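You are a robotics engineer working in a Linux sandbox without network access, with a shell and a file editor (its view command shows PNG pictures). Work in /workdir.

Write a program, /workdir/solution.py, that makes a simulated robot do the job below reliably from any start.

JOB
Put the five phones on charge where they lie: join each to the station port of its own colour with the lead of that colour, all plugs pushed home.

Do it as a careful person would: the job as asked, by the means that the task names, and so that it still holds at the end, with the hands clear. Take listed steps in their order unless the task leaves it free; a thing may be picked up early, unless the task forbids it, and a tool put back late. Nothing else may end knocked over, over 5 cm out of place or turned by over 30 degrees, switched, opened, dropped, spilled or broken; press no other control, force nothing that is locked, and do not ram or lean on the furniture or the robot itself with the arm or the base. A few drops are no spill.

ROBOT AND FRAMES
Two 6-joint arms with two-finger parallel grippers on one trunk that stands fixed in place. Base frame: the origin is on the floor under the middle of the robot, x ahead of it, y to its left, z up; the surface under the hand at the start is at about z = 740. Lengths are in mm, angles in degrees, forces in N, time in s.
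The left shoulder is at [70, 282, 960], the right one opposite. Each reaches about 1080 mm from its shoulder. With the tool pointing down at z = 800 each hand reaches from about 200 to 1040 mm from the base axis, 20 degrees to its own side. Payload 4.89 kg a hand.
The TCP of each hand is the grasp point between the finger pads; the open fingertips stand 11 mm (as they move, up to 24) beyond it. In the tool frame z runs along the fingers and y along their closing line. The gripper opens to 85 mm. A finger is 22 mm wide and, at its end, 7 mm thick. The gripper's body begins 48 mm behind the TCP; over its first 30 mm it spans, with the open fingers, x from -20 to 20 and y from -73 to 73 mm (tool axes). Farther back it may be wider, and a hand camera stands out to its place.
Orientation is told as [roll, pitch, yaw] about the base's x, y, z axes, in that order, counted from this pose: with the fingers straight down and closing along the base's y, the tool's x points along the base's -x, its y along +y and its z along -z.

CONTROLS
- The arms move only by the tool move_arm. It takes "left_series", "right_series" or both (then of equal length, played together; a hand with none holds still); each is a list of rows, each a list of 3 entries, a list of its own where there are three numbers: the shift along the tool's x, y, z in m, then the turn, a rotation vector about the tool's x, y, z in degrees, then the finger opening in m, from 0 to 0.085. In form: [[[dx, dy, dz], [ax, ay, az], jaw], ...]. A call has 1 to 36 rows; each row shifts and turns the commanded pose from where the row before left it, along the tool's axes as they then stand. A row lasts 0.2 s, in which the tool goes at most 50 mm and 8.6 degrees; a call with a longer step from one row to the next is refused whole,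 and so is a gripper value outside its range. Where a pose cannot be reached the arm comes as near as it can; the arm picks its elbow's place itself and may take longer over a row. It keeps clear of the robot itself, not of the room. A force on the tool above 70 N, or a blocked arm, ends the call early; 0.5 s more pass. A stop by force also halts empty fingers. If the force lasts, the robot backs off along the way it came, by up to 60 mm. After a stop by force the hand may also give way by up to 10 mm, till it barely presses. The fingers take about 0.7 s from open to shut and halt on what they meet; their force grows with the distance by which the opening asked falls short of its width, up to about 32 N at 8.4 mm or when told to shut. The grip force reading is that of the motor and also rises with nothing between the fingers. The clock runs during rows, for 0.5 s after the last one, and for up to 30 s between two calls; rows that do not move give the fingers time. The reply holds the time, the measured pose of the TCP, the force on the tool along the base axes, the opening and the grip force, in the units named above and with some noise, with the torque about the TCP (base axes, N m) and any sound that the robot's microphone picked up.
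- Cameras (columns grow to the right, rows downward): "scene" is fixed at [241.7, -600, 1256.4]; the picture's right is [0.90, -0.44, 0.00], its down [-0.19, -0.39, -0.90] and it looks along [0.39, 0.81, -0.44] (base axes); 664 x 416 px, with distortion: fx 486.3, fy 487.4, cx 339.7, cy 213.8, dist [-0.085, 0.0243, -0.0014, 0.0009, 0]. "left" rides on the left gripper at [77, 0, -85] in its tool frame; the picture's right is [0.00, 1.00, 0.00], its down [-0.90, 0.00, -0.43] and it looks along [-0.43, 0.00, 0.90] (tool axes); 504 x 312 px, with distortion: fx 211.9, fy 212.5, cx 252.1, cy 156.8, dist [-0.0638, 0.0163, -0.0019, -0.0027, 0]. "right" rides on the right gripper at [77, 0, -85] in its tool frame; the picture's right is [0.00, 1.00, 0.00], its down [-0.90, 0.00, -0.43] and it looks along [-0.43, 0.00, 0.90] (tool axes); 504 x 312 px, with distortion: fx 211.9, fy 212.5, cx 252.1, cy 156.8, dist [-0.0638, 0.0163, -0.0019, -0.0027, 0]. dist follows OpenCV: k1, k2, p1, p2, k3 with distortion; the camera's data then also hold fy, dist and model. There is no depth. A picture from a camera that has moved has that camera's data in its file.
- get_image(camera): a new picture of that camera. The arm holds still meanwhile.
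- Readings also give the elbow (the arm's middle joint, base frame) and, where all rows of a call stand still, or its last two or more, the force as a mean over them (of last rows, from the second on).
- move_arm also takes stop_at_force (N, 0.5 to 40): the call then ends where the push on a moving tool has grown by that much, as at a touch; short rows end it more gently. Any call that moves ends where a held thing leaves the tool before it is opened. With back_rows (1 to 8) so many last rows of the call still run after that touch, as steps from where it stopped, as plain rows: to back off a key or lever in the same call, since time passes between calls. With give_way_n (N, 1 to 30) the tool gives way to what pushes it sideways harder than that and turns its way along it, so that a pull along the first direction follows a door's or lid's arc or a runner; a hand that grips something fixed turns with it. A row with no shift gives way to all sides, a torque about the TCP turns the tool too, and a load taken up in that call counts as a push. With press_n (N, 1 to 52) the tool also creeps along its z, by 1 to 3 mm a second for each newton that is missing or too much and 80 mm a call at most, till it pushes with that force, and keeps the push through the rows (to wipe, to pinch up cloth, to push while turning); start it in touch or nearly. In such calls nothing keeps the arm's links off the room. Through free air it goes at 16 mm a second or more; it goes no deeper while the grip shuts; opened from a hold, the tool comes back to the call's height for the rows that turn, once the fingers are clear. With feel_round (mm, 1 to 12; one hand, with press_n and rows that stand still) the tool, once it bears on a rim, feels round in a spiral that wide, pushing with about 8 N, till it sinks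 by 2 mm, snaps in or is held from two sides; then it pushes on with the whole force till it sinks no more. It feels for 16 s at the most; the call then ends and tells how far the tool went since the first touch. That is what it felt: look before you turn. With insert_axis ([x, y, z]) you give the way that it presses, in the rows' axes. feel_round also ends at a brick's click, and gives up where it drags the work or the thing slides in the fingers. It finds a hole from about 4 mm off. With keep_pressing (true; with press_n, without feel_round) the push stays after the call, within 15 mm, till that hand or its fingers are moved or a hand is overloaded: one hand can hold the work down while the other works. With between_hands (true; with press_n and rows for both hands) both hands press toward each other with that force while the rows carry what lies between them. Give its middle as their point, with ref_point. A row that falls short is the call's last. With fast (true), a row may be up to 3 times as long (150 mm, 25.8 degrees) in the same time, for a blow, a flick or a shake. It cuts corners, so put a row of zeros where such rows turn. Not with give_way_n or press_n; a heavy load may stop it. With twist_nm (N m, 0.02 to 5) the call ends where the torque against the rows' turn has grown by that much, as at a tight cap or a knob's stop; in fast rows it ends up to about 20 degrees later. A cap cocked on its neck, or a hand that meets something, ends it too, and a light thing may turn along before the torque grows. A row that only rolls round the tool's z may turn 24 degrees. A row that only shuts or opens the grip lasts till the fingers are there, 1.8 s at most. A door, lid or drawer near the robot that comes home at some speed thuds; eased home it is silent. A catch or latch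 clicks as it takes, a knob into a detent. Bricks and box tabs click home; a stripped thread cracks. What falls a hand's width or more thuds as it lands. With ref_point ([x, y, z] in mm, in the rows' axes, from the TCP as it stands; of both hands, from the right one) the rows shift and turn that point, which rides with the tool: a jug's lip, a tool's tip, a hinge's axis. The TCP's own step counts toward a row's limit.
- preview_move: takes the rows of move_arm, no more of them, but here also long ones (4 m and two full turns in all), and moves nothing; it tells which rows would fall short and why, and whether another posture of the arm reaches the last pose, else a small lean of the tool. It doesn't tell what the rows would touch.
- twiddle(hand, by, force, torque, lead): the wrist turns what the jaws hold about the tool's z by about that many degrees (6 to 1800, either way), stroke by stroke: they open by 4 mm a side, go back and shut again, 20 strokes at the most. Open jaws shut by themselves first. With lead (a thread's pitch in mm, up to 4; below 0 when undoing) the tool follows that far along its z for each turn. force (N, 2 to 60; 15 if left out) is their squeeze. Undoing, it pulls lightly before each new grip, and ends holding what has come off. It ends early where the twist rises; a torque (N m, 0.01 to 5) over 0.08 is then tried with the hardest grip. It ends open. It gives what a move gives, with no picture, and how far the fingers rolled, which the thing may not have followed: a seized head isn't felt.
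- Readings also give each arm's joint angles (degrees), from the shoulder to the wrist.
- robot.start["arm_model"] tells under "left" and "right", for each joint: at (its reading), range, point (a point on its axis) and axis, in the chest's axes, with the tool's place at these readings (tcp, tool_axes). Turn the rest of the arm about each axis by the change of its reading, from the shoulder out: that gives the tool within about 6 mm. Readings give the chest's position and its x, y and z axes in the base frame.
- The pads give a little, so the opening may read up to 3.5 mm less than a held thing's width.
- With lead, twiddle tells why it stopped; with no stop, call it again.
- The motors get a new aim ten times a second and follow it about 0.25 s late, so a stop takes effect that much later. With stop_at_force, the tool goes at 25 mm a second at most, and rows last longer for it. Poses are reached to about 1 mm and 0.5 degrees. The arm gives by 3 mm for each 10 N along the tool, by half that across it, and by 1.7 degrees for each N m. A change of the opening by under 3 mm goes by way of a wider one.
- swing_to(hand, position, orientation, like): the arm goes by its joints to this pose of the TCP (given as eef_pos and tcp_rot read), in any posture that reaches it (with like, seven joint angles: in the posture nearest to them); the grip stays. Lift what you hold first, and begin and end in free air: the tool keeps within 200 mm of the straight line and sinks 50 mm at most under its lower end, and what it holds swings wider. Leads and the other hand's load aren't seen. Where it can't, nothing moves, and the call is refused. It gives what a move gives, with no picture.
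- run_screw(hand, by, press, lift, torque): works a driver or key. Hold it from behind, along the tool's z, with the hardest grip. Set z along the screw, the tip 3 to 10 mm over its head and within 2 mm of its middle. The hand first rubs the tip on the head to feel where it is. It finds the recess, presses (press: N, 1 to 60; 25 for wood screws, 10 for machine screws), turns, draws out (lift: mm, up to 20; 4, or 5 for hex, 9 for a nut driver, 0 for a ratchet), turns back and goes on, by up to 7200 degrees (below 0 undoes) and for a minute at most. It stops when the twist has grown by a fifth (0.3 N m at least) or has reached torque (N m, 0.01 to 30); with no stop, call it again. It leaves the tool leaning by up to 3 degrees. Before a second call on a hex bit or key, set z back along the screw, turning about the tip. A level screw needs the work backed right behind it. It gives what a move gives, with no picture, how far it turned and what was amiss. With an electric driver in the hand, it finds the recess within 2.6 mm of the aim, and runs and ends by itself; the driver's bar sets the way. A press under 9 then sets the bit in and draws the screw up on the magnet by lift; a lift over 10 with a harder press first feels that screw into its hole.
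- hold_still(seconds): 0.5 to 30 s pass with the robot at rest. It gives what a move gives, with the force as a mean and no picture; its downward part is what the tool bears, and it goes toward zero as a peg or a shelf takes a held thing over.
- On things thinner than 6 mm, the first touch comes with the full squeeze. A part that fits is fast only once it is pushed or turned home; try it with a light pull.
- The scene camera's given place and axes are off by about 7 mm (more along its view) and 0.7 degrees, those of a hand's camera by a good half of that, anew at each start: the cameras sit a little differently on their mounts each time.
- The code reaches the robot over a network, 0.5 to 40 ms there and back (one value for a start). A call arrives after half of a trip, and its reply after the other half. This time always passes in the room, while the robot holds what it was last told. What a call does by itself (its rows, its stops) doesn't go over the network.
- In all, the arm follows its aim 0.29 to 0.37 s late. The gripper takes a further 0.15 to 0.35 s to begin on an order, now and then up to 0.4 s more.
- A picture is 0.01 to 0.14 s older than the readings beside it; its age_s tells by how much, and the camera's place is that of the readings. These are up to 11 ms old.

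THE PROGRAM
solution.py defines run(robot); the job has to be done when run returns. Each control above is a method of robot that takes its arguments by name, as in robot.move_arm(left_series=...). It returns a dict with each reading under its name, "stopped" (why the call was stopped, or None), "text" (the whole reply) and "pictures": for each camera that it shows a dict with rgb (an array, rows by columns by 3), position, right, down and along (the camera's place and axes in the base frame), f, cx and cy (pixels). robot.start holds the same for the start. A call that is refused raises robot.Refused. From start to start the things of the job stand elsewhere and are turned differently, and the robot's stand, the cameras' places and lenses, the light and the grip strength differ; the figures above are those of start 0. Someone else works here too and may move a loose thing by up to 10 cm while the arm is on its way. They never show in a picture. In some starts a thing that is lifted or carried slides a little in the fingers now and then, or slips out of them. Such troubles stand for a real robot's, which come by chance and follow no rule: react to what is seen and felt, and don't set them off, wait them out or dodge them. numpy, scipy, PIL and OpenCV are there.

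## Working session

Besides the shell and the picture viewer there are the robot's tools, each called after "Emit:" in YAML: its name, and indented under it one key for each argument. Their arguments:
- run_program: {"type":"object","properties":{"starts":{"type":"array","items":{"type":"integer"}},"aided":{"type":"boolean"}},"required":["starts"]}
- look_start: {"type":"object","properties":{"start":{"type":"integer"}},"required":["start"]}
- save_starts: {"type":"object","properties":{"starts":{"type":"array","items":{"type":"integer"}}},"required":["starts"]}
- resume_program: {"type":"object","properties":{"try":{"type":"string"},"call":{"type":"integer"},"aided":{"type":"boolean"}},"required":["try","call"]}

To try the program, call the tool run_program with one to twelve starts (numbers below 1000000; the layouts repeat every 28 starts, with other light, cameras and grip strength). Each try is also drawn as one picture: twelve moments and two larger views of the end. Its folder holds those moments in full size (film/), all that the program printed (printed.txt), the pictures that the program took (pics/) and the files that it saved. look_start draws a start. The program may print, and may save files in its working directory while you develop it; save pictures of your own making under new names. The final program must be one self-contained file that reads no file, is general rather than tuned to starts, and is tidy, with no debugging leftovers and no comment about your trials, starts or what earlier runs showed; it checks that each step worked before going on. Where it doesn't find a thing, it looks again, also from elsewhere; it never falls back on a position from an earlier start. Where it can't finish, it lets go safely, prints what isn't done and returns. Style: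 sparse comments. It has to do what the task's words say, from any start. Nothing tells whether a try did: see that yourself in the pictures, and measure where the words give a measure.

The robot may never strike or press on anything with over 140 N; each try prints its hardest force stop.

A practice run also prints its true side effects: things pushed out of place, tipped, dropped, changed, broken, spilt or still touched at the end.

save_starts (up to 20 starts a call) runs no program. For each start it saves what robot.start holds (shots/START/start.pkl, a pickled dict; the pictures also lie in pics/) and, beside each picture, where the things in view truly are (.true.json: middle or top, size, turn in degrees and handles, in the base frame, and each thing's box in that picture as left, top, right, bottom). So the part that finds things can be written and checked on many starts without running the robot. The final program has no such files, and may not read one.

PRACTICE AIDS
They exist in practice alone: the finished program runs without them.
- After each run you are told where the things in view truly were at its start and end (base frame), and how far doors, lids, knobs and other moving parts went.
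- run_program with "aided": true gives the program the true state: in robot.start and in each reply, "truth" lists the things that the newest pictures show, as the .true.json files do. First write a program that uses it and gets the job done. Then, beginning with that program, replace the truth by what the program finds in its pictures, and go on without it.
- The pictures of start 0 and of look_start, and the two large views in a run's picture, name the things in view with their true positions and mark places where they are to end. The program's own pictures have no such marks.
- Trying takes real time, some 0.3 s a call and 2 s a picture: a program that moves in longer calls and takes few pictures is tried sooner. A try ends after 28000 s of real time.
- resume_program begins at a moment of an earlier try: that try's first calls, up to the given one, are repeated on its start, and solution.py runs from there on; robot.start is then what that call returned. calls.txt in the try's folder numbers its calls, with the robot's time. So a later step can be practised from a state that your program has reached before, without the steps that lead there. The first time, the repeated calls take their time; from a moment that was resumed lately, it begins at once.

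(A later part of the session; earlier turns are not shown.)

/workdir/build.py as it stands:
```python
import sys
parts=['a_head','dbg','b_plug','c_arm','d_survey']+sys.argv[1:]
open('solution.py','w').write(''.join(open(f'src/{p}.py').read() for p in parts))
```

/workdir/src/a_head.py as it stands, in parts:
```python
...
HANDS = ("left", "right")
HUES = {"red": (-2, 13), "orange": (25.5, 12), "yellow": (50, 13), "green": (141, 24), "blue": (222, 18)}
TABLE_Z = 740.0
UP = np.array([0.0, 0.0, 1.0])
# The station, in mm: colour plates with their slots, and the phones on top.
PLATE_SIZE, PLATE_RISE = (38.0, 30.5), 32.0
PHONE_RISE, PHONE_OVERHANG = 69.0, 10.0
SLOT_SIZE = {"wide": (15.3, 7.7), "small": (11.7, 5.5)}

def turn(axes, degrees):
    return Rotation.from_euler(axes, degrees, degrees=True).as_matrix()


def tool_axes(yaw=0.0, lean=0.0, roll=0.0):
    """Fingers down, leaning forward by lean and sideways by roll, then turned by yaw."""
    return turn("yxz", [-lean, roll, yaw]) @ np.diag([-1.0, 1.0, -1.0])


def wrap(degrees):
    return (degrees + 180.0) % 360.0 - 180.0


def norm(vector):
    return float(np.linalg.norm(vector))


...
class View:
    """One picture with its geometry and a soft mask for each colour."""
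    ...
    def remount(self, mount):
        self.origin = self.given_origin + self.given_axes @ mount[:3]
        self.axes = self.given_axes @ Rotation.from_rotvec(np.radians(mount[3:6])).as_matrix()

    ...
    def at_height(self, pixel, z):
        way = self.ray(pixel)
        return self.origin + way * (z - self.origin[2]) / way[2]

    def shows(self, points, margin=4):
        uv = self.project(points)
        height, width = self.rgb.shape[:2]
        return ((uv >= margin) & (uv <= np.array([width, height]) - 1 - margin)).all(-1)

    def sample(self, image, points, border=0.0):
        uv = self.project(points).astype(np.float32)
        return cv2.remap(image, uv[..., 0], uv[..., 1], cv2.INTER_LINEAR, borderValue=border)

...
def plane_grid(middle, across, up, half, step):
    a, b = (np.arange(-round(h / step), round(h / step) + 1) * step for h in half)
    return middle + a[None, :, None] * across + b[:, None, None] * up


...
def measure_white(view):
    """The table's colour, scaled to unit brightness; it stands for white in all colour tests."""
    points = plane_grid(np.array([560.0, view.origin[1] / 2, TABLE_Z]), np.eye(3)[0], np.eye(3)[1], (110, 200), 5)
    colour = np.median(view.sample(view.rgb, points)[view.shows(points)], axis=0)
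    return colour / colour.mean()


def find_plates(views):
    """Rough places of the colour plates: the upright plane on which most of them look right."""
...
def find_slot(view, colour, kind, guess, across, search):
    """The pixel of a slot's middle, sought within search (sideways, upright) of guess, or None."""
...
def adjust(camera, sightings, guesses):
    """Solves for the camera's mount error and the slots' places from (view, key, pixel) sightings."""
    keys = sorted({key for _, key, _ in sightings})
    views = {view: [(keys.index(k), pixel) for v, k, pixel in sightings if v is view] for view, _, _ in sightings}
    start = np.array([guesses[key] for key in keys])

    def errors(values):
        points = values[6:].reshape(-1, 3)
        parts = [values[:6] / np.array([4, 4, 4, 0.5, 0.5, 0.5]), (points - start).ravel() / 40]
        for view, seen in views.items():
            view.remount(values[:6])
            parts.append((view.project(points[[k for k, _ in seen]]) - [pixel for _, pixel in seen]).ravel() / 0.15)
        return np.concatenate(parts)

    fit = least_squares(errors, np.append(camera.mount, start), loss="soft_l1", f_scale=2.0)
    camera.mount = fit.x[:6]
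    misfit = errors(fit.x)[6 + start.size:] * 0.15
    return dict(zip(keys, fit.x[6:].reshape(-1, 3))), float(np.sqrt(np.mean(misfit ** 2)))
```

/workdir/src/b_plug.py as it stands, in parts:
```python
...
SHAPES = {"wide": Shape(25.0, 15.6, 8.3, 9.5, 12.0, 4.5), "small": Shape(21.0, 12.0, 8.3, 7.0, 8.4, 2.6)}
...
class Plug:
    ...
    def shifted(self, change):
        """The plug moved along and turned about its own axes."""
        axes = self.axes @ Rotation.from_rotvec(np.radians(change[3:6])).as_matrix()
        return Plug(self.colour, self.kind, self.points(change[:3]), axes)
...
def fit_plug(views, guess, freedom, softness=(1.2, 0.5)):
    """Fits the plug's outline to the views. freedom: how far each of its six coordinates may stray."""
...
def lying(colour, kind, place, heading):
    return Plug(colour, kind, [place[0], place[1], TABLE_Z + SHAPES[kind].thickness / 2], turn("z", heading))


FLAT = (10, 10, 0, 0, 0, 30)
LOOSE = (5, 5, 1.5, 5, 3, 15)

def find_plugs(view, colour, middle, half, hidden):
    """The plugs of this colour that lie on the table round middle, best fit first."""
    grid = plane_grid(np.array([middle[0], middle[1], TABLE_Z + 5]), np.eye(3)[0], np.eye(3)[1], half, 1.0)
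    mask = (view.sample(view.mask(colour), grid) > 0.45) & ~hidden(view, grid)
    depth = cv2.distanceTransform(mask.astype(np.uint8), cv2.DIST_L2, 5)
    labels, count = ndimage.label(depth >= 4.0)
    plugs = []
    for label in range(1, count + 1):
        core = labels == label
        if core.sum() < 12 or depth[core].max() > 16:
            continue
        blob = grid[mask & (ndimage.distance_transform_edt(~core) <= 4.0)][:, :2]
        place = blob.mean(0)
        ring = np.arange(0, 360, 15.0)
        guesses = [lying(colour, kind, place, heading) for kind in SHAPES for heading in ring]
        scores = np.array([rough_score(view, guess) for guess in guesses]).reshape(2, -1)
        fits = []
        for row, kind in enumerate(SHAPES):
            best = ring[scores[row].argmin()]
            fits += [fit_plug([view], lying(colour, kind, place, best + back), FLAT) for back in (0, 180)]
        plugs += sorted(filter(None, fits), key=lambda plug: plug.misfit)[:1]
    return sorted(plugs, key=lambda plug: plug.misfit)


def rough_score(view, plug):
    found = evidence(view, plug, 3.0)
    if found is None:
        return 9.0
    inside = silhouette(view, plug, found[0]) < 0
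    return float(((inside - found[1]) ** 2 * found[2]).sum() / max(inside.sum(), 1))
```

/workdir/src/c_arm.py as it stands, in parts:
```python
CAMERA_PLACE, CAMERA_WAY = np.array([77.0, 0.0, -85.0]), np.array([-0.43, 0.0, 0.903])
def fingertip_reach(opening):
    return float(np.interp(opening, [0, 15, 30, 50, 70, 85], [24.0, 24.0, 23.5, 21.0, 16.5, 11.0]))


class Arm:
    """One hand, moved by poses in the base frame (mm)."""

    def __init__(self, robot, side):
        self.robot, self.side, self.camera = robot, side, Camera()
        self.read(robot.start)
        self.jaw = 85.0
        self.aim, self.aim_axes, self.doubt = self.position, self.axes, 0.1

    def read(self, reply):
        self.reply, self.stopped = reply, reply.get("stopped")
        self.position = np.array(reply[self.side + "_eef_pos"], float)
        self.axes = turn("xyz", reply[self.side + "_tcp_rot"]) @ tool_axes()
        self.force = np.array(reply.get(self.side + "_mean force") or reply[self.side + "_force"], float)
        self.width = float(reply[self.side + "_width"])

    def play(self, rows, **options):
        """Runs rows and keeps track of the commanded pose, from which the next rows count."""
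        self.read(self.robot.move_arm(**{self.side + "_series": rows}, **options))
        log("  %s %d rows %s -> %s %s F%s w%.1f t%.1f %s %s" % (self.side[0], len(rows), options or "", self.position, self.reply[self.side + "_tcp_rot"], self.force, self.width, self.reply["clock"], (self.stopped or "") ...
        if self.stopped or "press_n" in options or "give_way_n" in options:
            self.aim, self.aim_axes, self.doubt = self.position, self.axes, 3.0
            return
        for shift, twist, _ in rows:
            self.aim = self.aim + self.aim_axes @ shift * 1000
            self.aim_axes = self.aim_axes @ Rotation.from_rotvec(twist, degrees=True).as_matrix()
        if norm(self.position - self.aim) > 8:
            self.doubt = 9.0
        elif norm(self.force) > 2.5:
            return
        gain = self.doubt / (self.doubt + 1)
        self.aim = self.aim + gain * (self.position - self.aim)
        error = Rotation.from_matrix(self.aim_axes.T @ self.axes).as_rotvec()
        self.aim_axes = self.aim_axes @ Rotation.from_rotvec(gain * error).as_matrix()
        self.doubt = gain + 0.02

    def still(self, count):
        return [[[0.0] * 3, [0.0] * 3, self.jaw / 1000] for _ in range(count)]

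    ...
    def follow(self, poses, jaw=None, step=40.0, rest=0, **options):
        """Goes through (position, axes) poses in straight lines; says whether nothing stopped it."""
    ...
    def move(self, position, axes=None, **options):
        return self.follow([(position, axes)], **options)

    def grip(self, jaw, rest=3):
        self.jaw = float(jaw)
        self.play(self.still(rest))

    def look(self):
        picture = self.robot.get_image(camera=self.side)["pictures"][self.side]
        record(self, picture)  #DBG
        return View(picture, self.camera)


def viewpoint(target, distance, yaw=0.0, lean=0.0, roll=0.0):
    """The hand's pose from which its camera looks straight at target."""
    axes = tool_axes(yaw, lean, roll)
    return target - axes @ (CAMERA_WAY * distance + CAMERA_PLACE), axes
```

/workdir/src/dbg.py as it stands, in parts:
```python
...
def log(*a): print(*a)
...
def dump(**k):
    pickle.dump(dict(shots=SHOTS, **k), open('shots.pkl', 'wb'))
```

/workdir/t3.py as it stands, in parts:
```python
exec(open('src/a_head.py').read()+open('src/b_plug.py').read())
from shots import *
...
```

```bash
cd /workdir; python3 - <<'E'
s=open('src/a_head.py').read()
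s=s.replace('''    start = np.array([guesses[key] for key in keys])
''','''    start = np.array([guesses[key] for key in keys])
    heights = np.array([TABLE_Z + SLOT_RISE[kind] for _, kind in keys])
''')
s=s.replace("(points - start).ravel() / 40]","(points - start).ravel() / 40,\n                 (points[:, 2] - heights) / 0.25]")
s=s.replace("errors(fit.x)[6 + start.size:]","errors(fit.x)[-2 * len(sightings):]")
s=s.replace('''PLATE_SIZE, PLATE_RISE = (38.0, 30.5), 32.0
PHONE_RISE, PHONE_OVERHANG = 69.0, 10.0
''','''PLATE_SIZE = (38.0, 30.5)
PHONE_WIDTH, PHONE_THICKNESS, PHONE_OVERHANG = 76.0, 14.0, 10.0
SLOT_RISE = {"wide": 32.0, "small": 69.0}
''').replace('PLATE_RISE','SLOT_RISE["wide"]')
open('src/a_head.py','w').write(s)
s=open('src/c_arm.py').read()
s=s.replace('''        self.width = float(reply[self.side + "_width"])
''','''        self.width = float(reply[self.side + "_width"])
        heard = " ".join(line for line in reply["text"].splitlines() if line.startswith("heard"))
        self.snaps += heard.count("snap")
        self.pops += heard.count("pop")
''').replace('''        self.read(robot.start)
''','''        self.snaps = self.pops = 0
        self.read(robot.start)
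''')
s=s.replace('''    def look(self):''','''    def press(self, way, newtons, seconds, **options):
        way = (self.aim_axes.T @ way).tolist()
        self.play(self.still(round(seconds / 0.2)), press_n=newtons, insert_axis=way, **options)

    def look(self):''')
s=s.replace('options or "", self','{k: v for k, v in options.items() if k != "insert_axis"} or "", self')
s=s.replace('''class Arm:''','''def gripper_points(opening):
    """Points on the outside of fingers, links, palm and camera, in the tool frame."""
    half, tip = opening / 2, fingertip_reach(opening)
    points = []
    for rise in np.arange(0.0, 112.0, 4.0):
        depth = np.interp(rise, [35, 40, 56, 61, 96, 100], [11, 13.5, 13.5, 19.5, 19.5, 38])
        side = np.interp(rise, [0, 6, 9, 34, 40, 87, 100], [half + 7, half + 7, half + 11, half + 11, half + 20, 61 + half / 4, 55])
        points += [[x, sign * y, tip - rise] for x in (-depth, 0, depth) for sign in (-1, 1)
                   for y in np.linspace(half, side, 2 + int((side - half) // 8))]
    points += [[x, y, -77] for x in (-55, -42, 60, 80, 102) for y in (-18, 0, 18)]
    return np.array(points)


class Arm:''')
open('src/c_arm.py','w').write(s)
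E
cat > src/d_survey.py <<'E'


class Station:
    """The ten slots by (colour, kind of plug), and the room that the station takes."""

    def __init__(self, slots):
        self.slots, self.seated = dict(slots), set()
        ports = np.array([place for (_, kind), place in slots.items() if kind == "wide"])
        self.middle = ports.mean(0)
        slope = np.polyfit(ports[:, 1], ports[:, 0], 1)[0] if len(ports) > 1 else 0.0
        self.heading = -float(np.degrees(np.arctan(slope)))
        self.axes = turn("z", self.heading)
        self.inward, self.across = self.axes[:, 0], self.axes[:, 1]

    def local(self, points):
        return (points - self.middle) @ self.axes

    def standing_out(self, key):
        """How far a phone lies out from the stop behind it."""
        return max(0.0, -PHONE_OVERHANG - self.local(self.slots[key])[0]) if key[1] == "small" else 0.0

    def seated_plug(self, key):
        return Plug(*key, self.slots[key] - self.inward * SHAPES[key[1]].length / 2, self.axes)

    def boxes(self):
        sides = [self.local(place)[1] for place in self.slots.values()]
        top = SLOT_RISE["small"] - SLOT_RISE["wide"] - PHONE_THICKNESS / 2
        boxes = [([0, min(sides) - 45, -50], [200, max(sides) + 70, top])]
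        for key, place in self.slots.items():
            x, y, z = self.local(place)
            if key[1] == "small":
                for back, half in ((0, PHONE_WIDTH / 2 - 5), (4, PHONE_WIDTH / 2)):
                    boxes.append(([x + back, y - half, top], [200, y + half, top + PHONE_THICKNESS]))
            if key in self.seated:
                shape = SHAPES[key[1]]
                boxes.append(([x - shape.length - 1, y - shape.width / 2, z - 4.5], [x, y + shape.width / 2, z + 4.5]))
                boxes.append(([x - shape.length - 14, y - 3, z - 3], [x, y + 3, z + 3]))
        return np.array(boxes, float)

    def clearance(self, points):
        boxes, local = self.boxes(), self.local(points).reshape(-1, 1, 3)
        outside = np.maximum(boxes[:, 0] - local, local - boxes[:, 1])
        return float((np.linalg.norm(np.maximum(outside, 0), axis=-1) + np.minimum(outside.max(-1), 0)).min())

    def hides(self, view, points):
        """Which points the station, a phone or a seated plug covers in this view."""
        start = self.local(view.origin)
        ways = self.local(points) - start
        ways = np.where(np.abs(ways) < 1e-6, 1e-6, ways).astype(np.float32)
        hidden = np.zeros(points.shape[:-1], bool)
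        for low, high in (self.boxes() + [[-2.5], [2.5]] - start).astype(np.float32):
            first, second = low / ways, high / ways
            enter, leave = np.minimum(first, second).max(-1), np.maximum(first, second).min(-1)
            hidden |= (enter < leave) & (enter < 1) & (leave > 0)
        return hidden


def sight_slots(views, guesses, across, search):
    sightings = []
    for view in views:
        view.remount(view.camera.mount)
        for key, guess in guesses.items():
            pixel = find_slot(view, *key, guess, across, search) if view.shows(guess) else None
            if pixel is not None:
                sightings.append((view, key, pixel))
    return sightings


def find_phone(views, colour, middle, across):
    """The place of a phone's slot, sought along the row of phones through middle."""
    grid = plane_grid(middle, across, UP, (420, 20), 1.0)
    found = []
    for view in views:
        band = view.sample(view.mask(colour), grid)
        scores = cv2.matchTemplate(band, np.full((11, 67), 1 / 737, np.float32), cv2.TM_CCORR)
        row, column = np.unravel_index(np.argmax(scores), scores.shape)
        if scores[row, column] > 0.6:
            pixel = find_slot(view, colour, "small", grid[row + 5, column + 33], across, (24, 7))
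            if pixel is not None:
                found.append(view.at_height(pixel, middle[2]))
    return np.median(found, axis=0) if found else None


def survey(arm, plates, span):
    """Pictures this span of the station from several sides; gives the slots' places and trues the camera."""
    x, z = np.mean(list(plates.values()), axis=0)[[0, 2]]
    stops = [(0, -25, 28, 0), (0.05, 0, 44, 0), (0.4, 0, 30, 30), (0.5, 0, 8, 0), (0.6, 0, 30, -30),
             (0.95, 0, 44, 0), (1, 25, 28, 0)]
    views = []
    for share, yaw, lean, roll in stops if arm.side == "right" else stops[::-1]:
        target = np.array([x, span[0] + share * (span[1] - span[0]), z + 28])
        arm.move(*viewpoint(target, 205, yaw, lean, roll), rest=1)
        views.append(arm.look())
    across = np.eye(3)[1]
    guesses = {(colour, "wide"): place for colour, place in plates.items()}
    sightings = sight_slots(views, guesses, across, (14, 10))
    if len(sightings) < 8:
        return {}
    found, _ = adjust(arm.camera, sightings, guesses)
    guesses.update(found)
    for view in views:
        view.remount(arm.camera.mount)
    ends = np.mean(list(found.values()), axis=0) + [-PHONE_OVERHANG, 0, SLOT_RISE["small"] - SLOT_RISE["wide"]]
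    for colour in HUES:
        place = find_phone(views, colour, ends, across)
        if place is not None:
            guesses[colour, "small"] = place
    sightings = sight_slots(views, guesses, across, (4, 4))
    found, error = adjust(arm.camera, sightings, guesses)
    counts = {key: sum(k == key for _, k, _ in sightings) for key in found}
    log(arm.side, "mount", arm.camera.mount, "rms %.3f" % error)  #DBG
    for key in found: log("    slot", key, found[key], counts[key])  #DBG
    return {key: (place, counts[key]) for key, place in found.items() if counts[key] >= 2 and error < 0.5}
E
cat > src/e_grasp.py <<'E'


FINGER_HALF, FINGER_THICKNESS, FINGER_REACH = 11.0, 7.0, 24.0
GRIP_BEHIND = {"wide": 8.0, "small": 3.5}
GRIP_LEANS = {"wide": (10, 15), "small": (4, 10, 15)}


class Grasp:
    """A way to take a plug: lean of the tool, how far the fingers stay behind the body's front, room beside it."""

    def __init__(self, plug, lean, behind, room, reverse=False, fit_to_insert=False):
        self.plug, self.options = plug, (lean, behind, room, reverse, fit_to_insert)
        self.fit_to_insert = fit_to_insert
        roll = np.radians(plug.roll)
        self.span = plug.shape.width * abs(np.cos(roll)) + plug.shape.thickness * abs(np.sin(roll))
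        self.opening = self.span + 2 * room
        self.axes = tool_axes(plug.heading + 180 * reverse, lean)
        self.flat = turn("z", plug.heading)
        corners = np.array([[x, 0, FINGER_REACH] for x in (-FINGER_HALF, FINGER_HALF)]) @ self.axes.T
        ahead = corners @ self.flat[:, 0]
        front = plug.shape.length / 2 * np.cos(np.radians(plug.pitch)) - behind
        self.stretch = (front - np.ptp(ahead), front)
        self.position = plug.middle + self.flat[:, 0] * (front - ahead.max())
        self.position[2] = max(TABLE_Z + 0.8, plug.middle[2] - 7) - corners[:, 2].min()

    def renewed(self, plug):
        return Grasp(plug, *self.options)

    def above(self, distance):
        return self.position - self.axes[:, 2] * distance

    def clearance(self, station):
        points = gripper_points(self.opening) @ self.axes.T
        return min(station.clearance(self.above(distance) + points) for distance in (0, 12, 24, 36))

    def clutter(self, view, station):
        """Area (mm2) of lead that lies where the fingers go down and shut, in a view from straight above."""
        plug = self.plug
        along = np.arange(self.stretch[0] - 1.5, self.stretch[1] + 1.5, 0.5)
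        side = np.arange(-self.opening / 2 - FINGER_THICKNESS - 0.5, self.opening / 2 + FINGER_THICKNESS + 0.6, 0.5)
        grid = plug.middle + along[:, None, None] * self.flat[:, 0] + side[None, :, None] * self.flat[:, 1]
        foreign = sum(view.sample(view.mask(colour), grid) for colour in HUES if colour != plug.colour)
        own = view.sample(view.mask(plug.colour), grid) * (np.abs(side) > self.span / 2 + 2.5)
        return float((((foreign + own) > 0.6) & ~station.hides(view, grid)).sum() * 0.25)


def lies_flat(plug):
    rise = plug.middle[2] - TABLE_Z - plug.shape.thickness / 2
    return abs(rise) < 1.2 and abs(plug.pitch) < 3.0 and abs(plug.roll) < 15


def insertion_clearance(station, key, lean):
    plug = station.seated_plug(key)
    plug.middle = plug.middle + station.inward * station.standing_out(key)
    grasp = Grasp(plug, lean, GRIP_BEHIND[key[1]], 3.0)
    points = grasp.position + UP * 3.5 + gripper_points(grasp.opening) @ grasp.axes.T
    return station.clearance(points[points[:, 2] > plug.middle[2] + 12]) + station.standing_out(key)


def plan_grasp(plug, view, station):
    """The best grasp and the clutter in its way. One that is not fit to insert only serves to lay the plug better."""
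    key, choices = (plug.colour, plug.kind), []
    turned = abs(wrap(plug.heading - station.heading))
    if lies_flat(plug) and turned < 150:
        for lean in GRIP_LEANS[plug.kind]:
            cramped = max(0.0, 1.5 - insertion_clearance(station, key, lean))
            for room in (4.5, 2.5):
                for more in (0, 3):
                    grasp = Grasp(plug, lean, GRIP_BEHIND[plug.kind] + more, room, fit_to_insert=True)
                    choices.append((0.1 * lean + 0.3 * more + (room < 4) + min(2 * cramped, 6), grasp))
    for reverse in (False, True):
        if abs(wrap(plug.heading + 180 * reverse)) < 135:
            for lean in (0, 15, 30, 42, -15):
                for behind in (2, -8, 10, 16, plug.shape.length + 1):
                    for room in (4.5, 2.5):
                        cost = 14 + 0.1 * abs(lean) + 0.35 * abs(behind - 2) + (room < 4) + 2 * reverse
                        choices.append((cost, Grasp(plug, lean, behind, room, reverse)))
    best = (np.inf, None, 0.0)
    for cost, grasp in sorted(choices, key=lambda choice: choice[0]):
        if cost >= best[0]:
            break
        clutter = grasp.clutter(view, station)
        if cost + 1.5 * clutter < best[0] and grasp.clearance(station) > 2.0:
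            best = (cost + 1.5 * clutter, grasp, clutter)
    return best[1:]


def edge_rows(view, plug):
    """Where the held plug's rear and front edges show, in mm along it from where they should."""
    shape, chroma = plug.shape, view.chroma(plug.colour)
    shifts = np.arange(-4.0, 4.01, 0.1)
    down = 1 if plug.axes[2, 2] < 0 else -1
    rear = [[-shape.length / 2, sign * y, down * (shape.thickness / 2 - 0.6)]
            for sign in (-1, 1) for y in np.linspace(4.0, shape.width / 2 - 1.3, 3)]
    front = [[shape.length / 2, y, -down * (shape.thickness / 2 - 0.6)] for y in np.linspace(-2.8, 2.8, 6)]
    found = []
    for marks, sign in ((rear, 1), (front, -1)):
        grid = plug.points(marks)[None] + shifts[:, None, None] * plug.axes[:, 0]
        profile = view.sample(chroma, grid).mean(1)
        slope = sign * ndimage.gaussian_filter1d(profile, 5, order=1, mode="nearest")
        found.append(shifts[slope.argmax()] if slope.max() > 0.3 else np.nan)
    return np.array(found)


class Hold:
    """A plug's pose in the tool frame."""

    def __init__(self, arm, plug):
        self.arm, self.key = arm, (plug.colour, plug.kind)
        self.middle, self.axes = arm.axes.T @ (plug.middle - arm.position), arm.axes.T @ plug.axes
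        self.edges = None

    def plug(self):
        return Plug(*self.key, self.arm.position + self.arm.axes @ self.middle, self.arm.axes @ self.axes)

    def tool_pose(self, middle, axes):
        """The hand's pose that puts the plug's middle and axes there."""
        tool = axes @ self.axes.T
        return middle - tool @ self.middle, tool
E
cat > src/f_job.py <<'E'


class Job:
    def __init__(self, robot):
        self.robot = robot
        self.arms = {side: Arm(robot, side) for side in HANDS}
        self.parked = set()
        self.station = None
        self.last_seen = {}

    # Moving about

    def park(self, arm):
        if arm.side not in self.parked:
            sign = 1 if arm.side == "left" else -1
            arm.follow([(self.risen(arm, 210), None), ([500, sign * 400, TABLE_Z + 290], tool_axes())], jaw=85, step=48)
            self.parked.add(arm.side)

    def risen(self, arm, height):
        return arm.aim + UP * max(0.0, TABLE_Z + height - arm.aim[2])

    def use(self, side):
        for other in self.arms.values():
            if other.side != side:
                self.park(other)
        self.parked.discard(side)
        return self.arms[side]

    def arm_for(self, *places):
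        """The arm that has less far to reach; the one at work keeps a small preference."""
        def reach(side):
            shoulder = np.array([60.0, 420.0 if side == "left" else -420.0])
            return max(norm(place[:2] - shoulder) for place in places) + 25 * (side in self.parked)
        return self.use(min(HANDS, key=reach))

    def fly(self, arm, position, axes, jaw=None, rest=1):
        """Goes to a pose, keeping the fingers above phones and leads on the way."""
        height = TABLE_Z + 125
        poses = [(position, axes)]
        if position[2] < height:
            poses.insert(0, (np.array([position[0], position[1], height]), axes))
        if arm.aim[2] < height - 3:
            poses.insert(0, (self.risen(arm, 125), None))
        return arm.follow(poses, jaw=jaw, step=45, rest=rest) and norm(arm.position - position) < 6

    def look_down(self, arm, place, height):
        axes = tool_axes(self.station.heading, -10)
        self.fly(arm, np.array([place[0], place[1], TABLE_Z + height]) - axes @ CAMERA_PLACE, axes, jaw=85)
        return arm.look()

    # Finding things

    def find_station(self):
        for arm in self.arms.values():
            arm.camera.white = measure_white(View(self.robot.start["pictures"][arm.side], arm.camera))
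        plates, views = {}, []
        for x, y, z, lean in ((580, 220, 960, 32), (520, 320, 1000, 25), (640, 160, 930, 38)):
            for side, sign in zip(HANDS, (1, -1)):
                self.arms[side].move([x, 60 + sign * y, z], tool_axes(0, lean), rest=1)
                views.append(self.arms[side].look())
            plates = find_plates(views)
            if len(plates) == len(HUES):
                break
        log("plates", plates)  #DBG
        if not plates:
            return False
        low, high = (pick(place[1] for place in plates.values()) for pick in (min, max))
        divide = float(np.clip(30.0, low + 150, high - 150))
        found = {}
        for shift in (0, 35):
            for side, span in (("left", (divide, high + 30)), ("right", (low, divide))):
                for key, (place, count) in survey(self.use(side), plates, np.add(span, shift)).items():
                    found.setdefault(key, []).append((place, count ** 2))
            if len(found) == 2 * len(HUES):
                break
        slots = {key: np.average([p for p, _ in seen], 0, [w for _, w in seen]) for key, seen in found.items()}
        if sum(kind == "wide" for _, kind in slots) < 2:
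            return False
        self.station = Station(slots)
        for view in views:
            view.remount(view.camera.mount)
        self.note_plugs(views)
        return True

    def note_plugs(self, views):
        """Rough places of the leads' ends, as a first place to look."""
        middle = self.station.middle - self.station.inward * 150
        grid = plane_grid(middle + UP * (TABLE_Z + 5 - middle[2]), self.station.inward, self.station.across, (150, 400), 2.0)
        free = ~self.station.hides(views[0], grid)
        for colour in HUES:
            blur = ndimage.gaussian_filter(np.max([view.sample(view.mask(colour), grid) for view in views], 0) * free, 3)
            place = grid[np.unravel_index(blur.argmax(), blur.shape)]
            for kind in SHAPES:
                self.last_seen[colour, kind] = place if blur.max() > 0.3 else None
        log("seen", self.last_seen)  #DBG

    def refind_phone(self, key):
        station, slot = self.station, self.station.slots[key]
        for yaw, lean in ((0, 32), (20, 24), (-20, 24)):
            arm = self.arm_for(slot)
            self.fly(arm, *viewpoint(slot - UP * 12, 190, station.heading + yaw, lean), jaw=85)
            view = arm.look()
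            pixel = find_slot(view, *key, slot, station.across, (5, 5))
            place = view.at_height(pixel, slot[2]) if pixel is not None else find_phone([view], key[0], slot, station.across)
            log("phone", key, slot, place)  #DBG
            if place is not None:
                change = station.local(place) - station.local(slot)
                if abs(change[0]) > 1.2 or abs(change[1]) > 0.5:
                    station.slots[key] = place
                return True
        return False

    def spot(self, view, key):
        """The loose plug in this view, if it is there; notes where its lead's other end lies."""
        colour, station = key[0], self.station
        height = view.origin[2] - TABLE_Z
        plugs = find_plugs(view, colour, view.origin + station.inward * 0.1 * height, (0.6 * height, 1.1 * height), station.hides)
        log("plugs", plugs)  #DBG
        wanted = [kind for kind in SHAPES if (colour, kind) not in station.seated]
        chosen = assign_kinds(plugs, wanted)
        for kind, plug in chosen.items():
            self.last_seen[colour, kind] = plug.middle
        return chosen.get(key[1])

    def locate(self, key):
        """Gives the arm, the plug and a view of it from straight above, or None."""
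        station, slot = self.station, self.station.slots[key]
        between = (station.slots.get((key[0], "wide"), slot) + station.slots.get((key[0], "small"), slot)) / 2
        stops = [(between - station.inward * back + station.across * side, 300)
                 for back, side in ((110, 0), (60, -150), (60, 150), (230, 0), (150, -300), (150, 300))]
        if self.last_seen.get(key) is not None:
            stops.insert(0, (self.last_seen[key], 205))
        for _ in range(10):
            if not stops:
                break
            place, height = stops.pop(0)
            place = place - station.inward * max(0.0, station.local(place)[0] + 25)
            arm = self.arm_for(place, slot)
            view = self.look_down(arm, place, height)
            plug = self.spot(view, key)
            if plug is None:
                continue
            if height < 250 and norm((plug.middle - place)[:2]) < 45:
                return arm, plug, view
            stops.insert(0, (plug.middle, 205))
        return None

    # Handling plugs

    def take(self, arm, grasp, overhead):
        """Looks again from close by and takes the plug. Gives the hold and whether it is fit to insert, or None."""
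        station, plug = self.station, grasp.plug
        if not self.fly(arm, grasp.above(36), grasp.axes, jaw=60):
            return None
        view = arm.look()
        alone = fit_plug([view], plug, (6, 6, 0, 0, 0, 15))
        plug = fit_plug([overhead, view], plug, LOOSE)
        log("close", alone, plug)  #DBG
        if plug is None or plug.misfit > 0.12:
            return None
        level = lies_flat(plug)
        if level:
            plug = fit_plug([overhead, view], lying(plug.colour, plug.kind, plug.middle, plug.heading), FLAT, (0.5,))
        grasp = grasp.renewed(plug)
        if grasp.clearance(station) < 1.0:
            return None
        arm.move(grasp.above(22), grasp.axes, jaw=grasp.opening, step=8, rest=2)
        arm.move(grasp.position, grasp.axes, step=6, stop_at_force=4)
        if arm.stopped:
            arm.move(arm.aim + UP * 0.4)
        short = arm.position[2] - grasp.position[2]
        if short > 5.0:
            return self.let_go(arm, arm.jaw)
        if 0.7 < short < 1.8 and not arm.stopped:
            arm.move(arm.aim - UP * 0.8, step=6, stop_at_force=4)
        arm.grip(0, 3)
        log("gripped %.1f short %.1f" % (arm.width, arm.position[2] - grasp.position[2]))  #DBG
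        if not 2.0 < arm.width < plug.shape.width + 2.5:
            return self.let_go(arm, max(grasp.opening, arm.width + 4))
        # The pads square the plug up; its height, pitch and lengthwise place stay as they lay.
        side = arm.axes[:, 1] * np.sign(arm.axes[:, 1] @ grasp.flat[:, 1])
        ahead = plug.axes[:, 0] - side * (plug.axes[:, 0] @ side)
        ahead /= norm(ahead)
        middle = plug.middle - side * ((plug.middle - arm.position) @ side)
        held = Plug(plug.colour, plug.kind, middle, np.stack([ahead, side, np.cross(ahead, side)], 1))
        sound = grasp.fit_to_insert and level and abs(arm.width - plug.shape.width - 0.6) < 1.6 and short < 2.2
        if sound:
            view = arm.look()
            seen = fit_plug([view], held, (3, 1, 0, 0, 0, 0), (0.8, 0.5))
            offset = (seen.middle - held.middle) @ held.axes
            log("in hand", offset, seen.misfit, edge_rows(view, held))  #DBG
            sound = abs(offset[0]) < 2.5 and abs(offset[1]) < 1.5
            held = held.shifted([0, offset[1], 0, 0, 0, 0])
        hold = Hold(arm, held)
        if sound:
            hold.edges = edge_rows(view, held)
        return hold, sound

    def let_go(self, arm, opening, rise=45):
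        arm.grip(opening, 2)
        arm.move(arm.aim - arm.aim_axes[:, 2] * rise, step=12)

    def free_place(self, plug, view):
        """A bare spot of table in front of the station, near the plug."""
        station = self.station
        here = station.local(plug.middle)
        grid = plane_grid(station.middle + station.axes @ [-120, here[1], TABLE_Z + 3 - station.middle[2]],
                          station.inward, station.across, (90, 130), 2.0)
        leads = sum(view.sample(view.mask(colour), grid, 0.2) * (0.25 if colour == plug.colour else 1) for colour in HUES)
        clutter = cv2.blur(leads.astype(np.float32), (27, 25))
        local, away = station.local(grid), np.linalg.norm((grid - plug.middle)[..., :2], axis=-1)
        cost = 1500 * clutter + 0.3 * away + 0.3 * np.abs(local[..., 0] + 95) + 3 * np.maximum(local[..., 0] + 70, 0)
        for key in station.seated:
            if key[0] == plug.colour:
                cost += 3 * np.maximum(np.linalg.norm(grid - station.slots[key], axis=-1) - 170, 0)
        return grid[np.unravel_index(cost.argmin(), cost.shape)]

    def lay_down(self, hold, place, heading=None):
        """Carries the held plug to place and lays it flat, pointing at the station if the wrist allows."""
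        arm, plug, station = hold.arm, hold.plug(), self.station
        yaw = np.degrees(np.arctan2(-arm.axes[0, 1], arm.axes[1, 1]))
        change = np.clip(yaw + wrap(station.heading - plug.heading), -100, 100) - yaw
        axes = turn("z", change) @ arm.axes
        rest = lying(*hold.key, place, 0).middle
        position = rest - axes @ hold.middle
        lowest = (gripper_points(arm.width) @ axes.T)[:, 2].min()
        position[2] = max(position[2], TABLE_Z + 0.8 - lowest)
        lift = max(arm.aim[2], position[2] + 25) - position[2]
        out = arm.aim - arm.aim_axes[:, 2] * max(0.0, position[2] + lift - arm.aim[2])
        back = out - station.inward * max(0.0, (out - position) @ station.inward)
        arm.follow([(out, None), (back, None), (position + UP * lift, axes), (position + UP * 10, axes)], step=20)
        arm.move(position, step=5, stop_at_force=3)
        self.let_go(arm, plug.shape.width + 10)
        self.last_seen[hold.key] = rest

    def carry(self, hold):
        """Brings the plug's nose in front of its slot, over whatever is plugged in already."""
        arm, station, key = hold.arm, self.station, hold.key
        slot, tip = station.slots[key], SHAPES[key[1]].tip
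        start, goal = station.local(hold.plug().middle), station.local(slot) - [tip + 6, 0, 0]
        low, high = sorted([start[1], goal[1]])
        height = max(goal[2], start[2] + 30)
        for colour in HUES:
            ends = [station.local(station.slots[k]) for k in station.seated if k[0] == colour != key[0]]
            if ends and min(end[1] for end in ends) < high + 45 and max(end[1] for end in ends) > low - 45:
                height = max(height, max(end[2] for end in ends) + 22)
        lane = min(start[0], -tip - 50 - (25 if high - low > 90 else 0))

        def pose(x, y, z):
            return hold.tool_pose(station.middle + station.axes @ [x, y, z], station.axes)

        first = arm.aim - arm.aim_axes[:, 2] * 15
        second = first + UP * (height - start[2] - 15) + station.inward * (lane - start[0])
        near = goal[0] - 8 - (PHONE_OVERHANG if key[1] == "wide" and height > goal[2] + 15 else 0)
        poses = [(first, None), (second, None), pose(lane, goal[1], height), pose(near, goal[1], height), pose(near, goal[1], goal[2])]
        arm.follow(poses, step=22)
        return arm.move(*pose(*goal), step=4, rest=2)

    def still_in_hand(self, hold):
        arm = hold.arm
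        if arm.width < SHAPES[hold.key[1]].width - 2:
            return False
        change = edge_rows(arm.look(), hold.plug()) - hold.edges
        log("edges", hold.edges, "change", change)  #DBG
        return bool(abs(change[1]) <= 0.9 and not abs(change[0]) > 1.5)

    def insert(self, hold):
        """Pushes the plug home. A light first push tells whether the nose has found the slot."""
        arm, station, key = hold.arm, self.station, hold.key
        shape, inward = SHAPES[key[1]], station.inward
        mouth = station.slots[key] + inward * station.standing_out(key)

        def nose():
            return (hold.plug().points([shape.tip, 0, 0]) - mouth) @ station.axes

        def push(newtons, seconds):
            for _ in range(4):
                before = nose()[0]
                arm.press(inward, newtons, seconds)
                log("    nose", nose())  #DBG
                if -arm.force @ inward > 0.75 * newtons or nose()[0] - before < 0.4 or nose()[0] > shape.nose + 2.5:
                    break

        for side, up in ((0, 0), (0, 1.3), (0, -1.3), (1.3, 0), (-1.3, 0)):
            ready = station.slots[key] + station.axes @ [-shape.tip - 2.0, side, up]
            position, axes = hold.tool_pose(ready, station.axes)
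            arm.move(position, axes, step=4, rest=1)
            for _ in range(2):
                miss = (arm.position - position) @ station.axes * [0, 1, 1]
                if norm(miss) < 0.6:
                    break
                arm.move(arm.aim - station.axes @ miss * 0.8, step=4, rest=1)
            snaps = arm.snaps
            push(7, 1.2)
            if nose()[0] > 1.6:
                push(15, 1.6)
                if arm.snaps == snaps:
                    push(19, 1.2)
                if arm.snaps > snaps:
                    station.slots[key] = mouth
                    return True
            arm.move(arm.aim - inward * (max(nose()[0], 0) + 9), step=3, rest=1)
            if not self.still_in_hand(hold):
                break
        return False

    def release(self, hold):
        arm = hold.arm
        arm.move(arm.aim - self.station.inward * 0.3, rest=1)
        self.let_go(arm, SHAPES[hold.key[1]].width + 8)

    def plug_in(self, key, patient):
        """One attempt at one plug: 'seated', 'cluttered' (only if patient), 'lost' or 'again'."""
        station = self.station
        found = self.locate(key)
        if found is None:
            return "lost"
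        arm, plug, view = found
        grasp, clutter = plan_grasp(plug, view, station)
        log("grasp", plug, grasp and grasp.options, clutter)  #DBG
        if grasp is None or (patient and clutter > 4):
            return "cluttered"
        taken = self.take(arm, grasp, view)
        if taken is None:
            return "again"
        hold, sound = taken
        if not sound:
            self.lay_down(hold, self.free_place(plug, view))
            return "again"
        self.carry(hold)
        if self.still_in_hand(hold) and self.insert(hold):
            self.release(hold)
            station.seated.add(key)
            return "seated"
        arm.move(arm.aim - station.inward * 25, step=10)
        self.lay_down(hold, self.free_place(hold.plug(), view))
        return "again"

    def order(self):
        """Short leads first, so that the long ones come to lie over them; the station's end before the phone's."""
        slots = self.station.slots
        colours = [c for c in HUES if (c, "wide") in slots and (c, "small") in slots]
        colours.sort(key=lambda c: (round(abs(slots[c, "wide"][1] - slots[c, "small"][1]) / 100), slots[c, "wide"][1]))
        keys = [(colour, kind) for colour in colours for kind in ("wide", "small")]
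        return sorted(keys, key=lambda key: self.station.standing_out(key) < 4)

    def plug_all(self):
        station, attempts = self.station, {}
        order, waiting = self.order(), set()
        while True:
            pending = [key for key in order if key not in station.seated and attempts.get(key, 0) < 8]
            if not pending:
                return
            fresh = [key for key in pending if key not in waiting]
            key = (fresh or pending)[0]
            log("=== ", key, attempts.get(key, 0), "t %.0f" % max(a.reply["clock"] for a in self.arms.values()))  #DBG
            if key[1] == "small":
                self.refind_phone(key)
            outcome = self.plug_in(key, patient=bool(fresh) and len(pending) > 1)
            log("--- ", key, outcome)  #DBG
            if outcome == "seated":
                waiting.clear()
            elif outcome != "again":
                waiting.add(key)
            if outcome != "cluttered" or not fresh:
                attempts[key] = attempts.get(key, 0) + (3 if outcome == "lost" else 1)

    def finish(self):
        for arm in self.arms.values():
            self.park(arm)


def run(robot):
    job = Job(robot)
    try:
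        if job.find_station():
            job.plug_all()
        job.finish()
    finally:
        dump()  #DBG
    seated = job.station.seated if job.station else set()
    missing = [f"{kind} {colour} plug" for colour in HUES for kind in SHAPES if (colour, kind) not in seated]
    print("Not plugged in: " + ", ".join(missing) if missing else "All five phones are on charge.")
E
python3 - <<'E'
s=open('src/b_plug.py').read()
a=s.index('def find_plugs'); b=s.index('def rough_score')
s=s[:a]+'''def find_plugs(view, colour, middle, half, hidden):
    """For each thick spot of this colour on the table round middle, the best fit of either kind of plug."""
    grid = plane_grid(np.array([middle[0], middle[1], TABLE_Z + 5]), np.eye(3)[0], np.eye(3)[1], half, 1.0)
    mask = view.sample(view.mask(colour), grid) > 0.45
    mask[mask] = ~hidden(view, grid[mask])
    depth = cv2.distanceTransform(mask.astype(np.uint8), cv2.DIST_L2, 5)
    labels, count = ndimage.label(depth >= 4.2)
    spots = []
    for label in range(1, count + 1):
        core = labels == label
        if core.sum() < 14 or depth[core].max() > 16:
            continue
        place = np.average(grid[core], 0, depth[core] - 4)
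        fits, ring = {}, np.arange(0, 360, 20.0)
        best = ring[np.argmin([rough_score(view, lying(colour, "small", place, heading)) for heading in ring])]
        for kind in SHAPES:
            tried = [fit_plug([view], lying(colour, kind, place, best + back), FLAT) for back in (0, 180)]
            tried = [plug for plug in tried if plug is not None and view.shows(plug.points(plug.shape.body), 1).all()]
            if tried:
                fits[kind] = min(tried, key=lambda plug: plug.misfit)
        spots.append(fits)
    return spots


def assign_kinds(spots, kinds):
    """Which spot is which of the loose plugs."""
    fits = sorted((plug for spot in spots for kind, plug in spot.items() if kind in kinds), key=lambda plug: plug.misfit)
    chosen = {}
    for plug in fits:
        if plug.misfit < 0.16 and plug.kind not in chosen and all(norm(plug.middle - p.middle) > 9 for p in chosen.values()):
            chosen[plug.kind] = plug
    return chosen


'''+s[b:]
open('src/b_plug.py','w').write(s)
E
python3 build.py e_grasp f_job; python3 -c "import solution"
```

```text
(no output)
```

Emit:
run_program:
  starts: [3]

```text
start 3: the program ran to its end; ended at 633 s after 417 calls; force stops 0; side effects: none; picture: runs/009_start3/film.png
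truly, at the start (base frame, mm): red charging lead middle [686.0, 284.0, 742.0]; small red plug middle [753.0, 355.0, 744.0], turned -59.0 degrees; wide red plug middle [772.0, 306.0, 744.0], turned -59.0 degrees; green charging lead middle [675.0, 178.0, 742.0]; small green plug middle [757.0, 203.0, 744.0], turned -91.0 degrees; wide green plug middle [770.0, 172.0, 744.0], turned -83.0 degrees; yellow charging lead middle [692.0, 75.0, 742.0]; small yellow plug middle [786.0, 86.0, 744.0], turned -100.0 degrees; wide yellow plug middle [776.0, 33.0, 744.0], turned -100.0 degrees; orange charging lead middle [637.0, -55.0, 742.0]; small orange plug middle [723.0, -16.0, 744.0], turned -82.0 degrees; wide orange plug middle [730.0, -69.0, 744.0], turned -82.0 degrees; blue charging lead middle [674.0, -183.0, 742.0]; small blue plug middle [760.0, -147.0, 744.0], turned -84.0 degrees; wide blue plug middle [766.0, -201.0, 744.0], turned -84.0 degrees; red cased phone middle [888.0, 354.0, 809.0], turned -90.0 degrees
truly, at the end (base frame, mm): red charging lead middle [725.0, 260.0, 774.0]; small red plug middle [798.0, 354.0, 809.0], turned -90.0 degrees; wide red plug middle [807.0, 168.0, 772.0], turned -90.0 degrees; green charging lead middle [726.0, 101.0, 765.0]; small green plug middle [798.0, 106.0, 808.0], turned -91.0 degrees; wide green plug middle [807.0, 44.0, 772.0], turned -90.0 degrees; yellow charging lead middle [640.0, 146.0, 744.0]; small yellow plug middle [724.0, 197.0, 746.0], turned -98.0 degrees; wide yellow plug middle [724.0, 152.0, 745.0], turned -69.0 degrees; orange charging lead middle [638.0, -108.0, 750.0]; small orange plug middle [715.0, -140.0, 750.0], turned -107.0 degrees; wide orange plug middle [724.0, -88.0, 744.0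], turned -77.0 degrees; blue charging lead middle [727.0, -112.0, 771.0]; small blue plug middle [798.0, -18.0, 809.0], turned -90.0 degrees; wide blue plug middle [807.0, -204.0, 772.0], turned -90.0 degrees; purple phone body middle [713.0, -429.0, 754.0], turned -92.0 degrees
d', 'wide') seated
===  ('red', 'small') 0 t 597
  l 7 rows  -> [760.  352.9 866.5] [0.0, -32.5, 0.1] F[ 0.1 -0.4 -0.1] w84.7 t598.7  
  shot 92 left
phone ('red', 'small') [809.82 354.35 808.84] [810.14 354.09 808.84]
  l 8 rows  -> [817.5 356.  848.4] [0.0, 9.8, -0.1] F[0.5 0.7 0. ] w84.7 t601.0  
  shot 93 left
plugs [{'wide': <red wide [731.2 322.5 744.2] h55.7 p0.0 r0.0 m0.069>, 'small': <red small [731.4 322.8 744.2] h55.1 p0.0 r0.0 m0.012>}]
grasp <red small [731.4 322.8 744.2] h55.1 p0.0 r0.0 m0.012> (4, 3.5, 4.5, False, True) 0.0
  l 12 rows  -> [728.9 316.6 802.7] [-0.4, -4.1, 55.2] F[ 0.1  0.2 -0.2] w60.0 t604.9  
  shot 94 left
close <red small [731.7 323.1 744.2] h54.9 p0.0 r0.0 m0.010> <red small [731.5 322.8 744.7] h55.1 p-0.7 r-0.0 m0.012>
  l 4 rows  -> [729.4 317.6 788.8] [-0.4, -4.1, 55.2] F[ 0.08 -0.27 -0.15] w20.8 t607.2  
  l 4 rows {'stop_at_force': 4} -> [728.8 318.8 764.9] [0.2, -3.9, 55.2] F[-1.  -0.5  1. ] w20.8 t608.8  
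  l 3 rows  -> [728.8 318.8 765.1] [0.1, -3.9, 55.1] F[-0.01  0.02  0.46] w12.7 t610.4  
gripped 12.7 short -0.4
  shot 95 left
in hand [0.18 0.73 0.  ] 0.014397163964066 [0.9 0.4]
  l 15 rows  -> [773.8 353.4 828.8] [-0.1, -4.1, -0.1] F[-1.  -0.1  0.7] w12.6 t614.2  
  l 4 rows  -> [782.6 353.4 828.7] [-0.1, -4.1, -0.1] F[ 0.1  -0.15 -0.3 ] w12.6 t615.7  
  shot 96 left
edges [0.9 0.4] change [-0.9 -0.3]
  l 2 rows  -> [786.3 353.5 828.9] [-0.1, -4.1, -0.1] F[0.3 0.3 0.2] w12.6 t616.8  
  l 2 rows  -> [786.  353.6 830. ] [-0.1, -4.0, -0.1] F[ 0.6 -0.1 -0.7] w12.6 t617.8  
  l 6 rows {'press_n': 7} -> [789.5 353.8 829. ] [-0.1, -3.7, -0.1] F[-4.   -0.27 -0.99] w12.6 t619.7  
    nose [ 2.12  0.11 -0.87]
  l 6 rows {'press_n': 7} -> [789.7 353.8 829. ] [-0.1, -3.7, -0.1] F[-6.37 -0.93 -0.67] w12.6 t621.5  
    nose [ 2.32  0.11 -0.87]
  l 8 rows {'press_n': 15} -> [794.8 353.6 829.4] [0.0, -3.4, 0.0] F[-9.6   0.41  1.18] w12.6 t623.8  heard: snap
    nose [ 7.31 -0.01 -0.59]
  l 8 rows {'press_n': 15} -> [795.  353.6 829.4] [0.0, -3.3, 0.0] F[-14.25   0.56   3.17] w12.6 t626.0  
    nose [ 7.47 -0.01 -0.63]
  l 2 rows  -> [795.1 353.6 829.5] [-0.1, -3.0, 0.0] F[-13.9   1.5   2.5] w12.6 t627.1  
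  l 2 rows  -> [795.  353.6 829.5] [-0.1, -3.0, 0.0] F[-0.06 -0.07  0.01] w20.3 t629.1  
  l 4 rows  -> [796.7 353.1 876. ] [0.1, -4.2, 0.0] F[ 0.  -1.7 -0.7] w20.3 t630.6  
---  ('red', 'small') seated
  l 9 rows  -> [ 501.4  401.  1027.9] [-0.2, -0.7, 0.0] F[ 1.3  0.  -0.5] w85.5 t633.1  
Not plugged in: wide yellow plug
```

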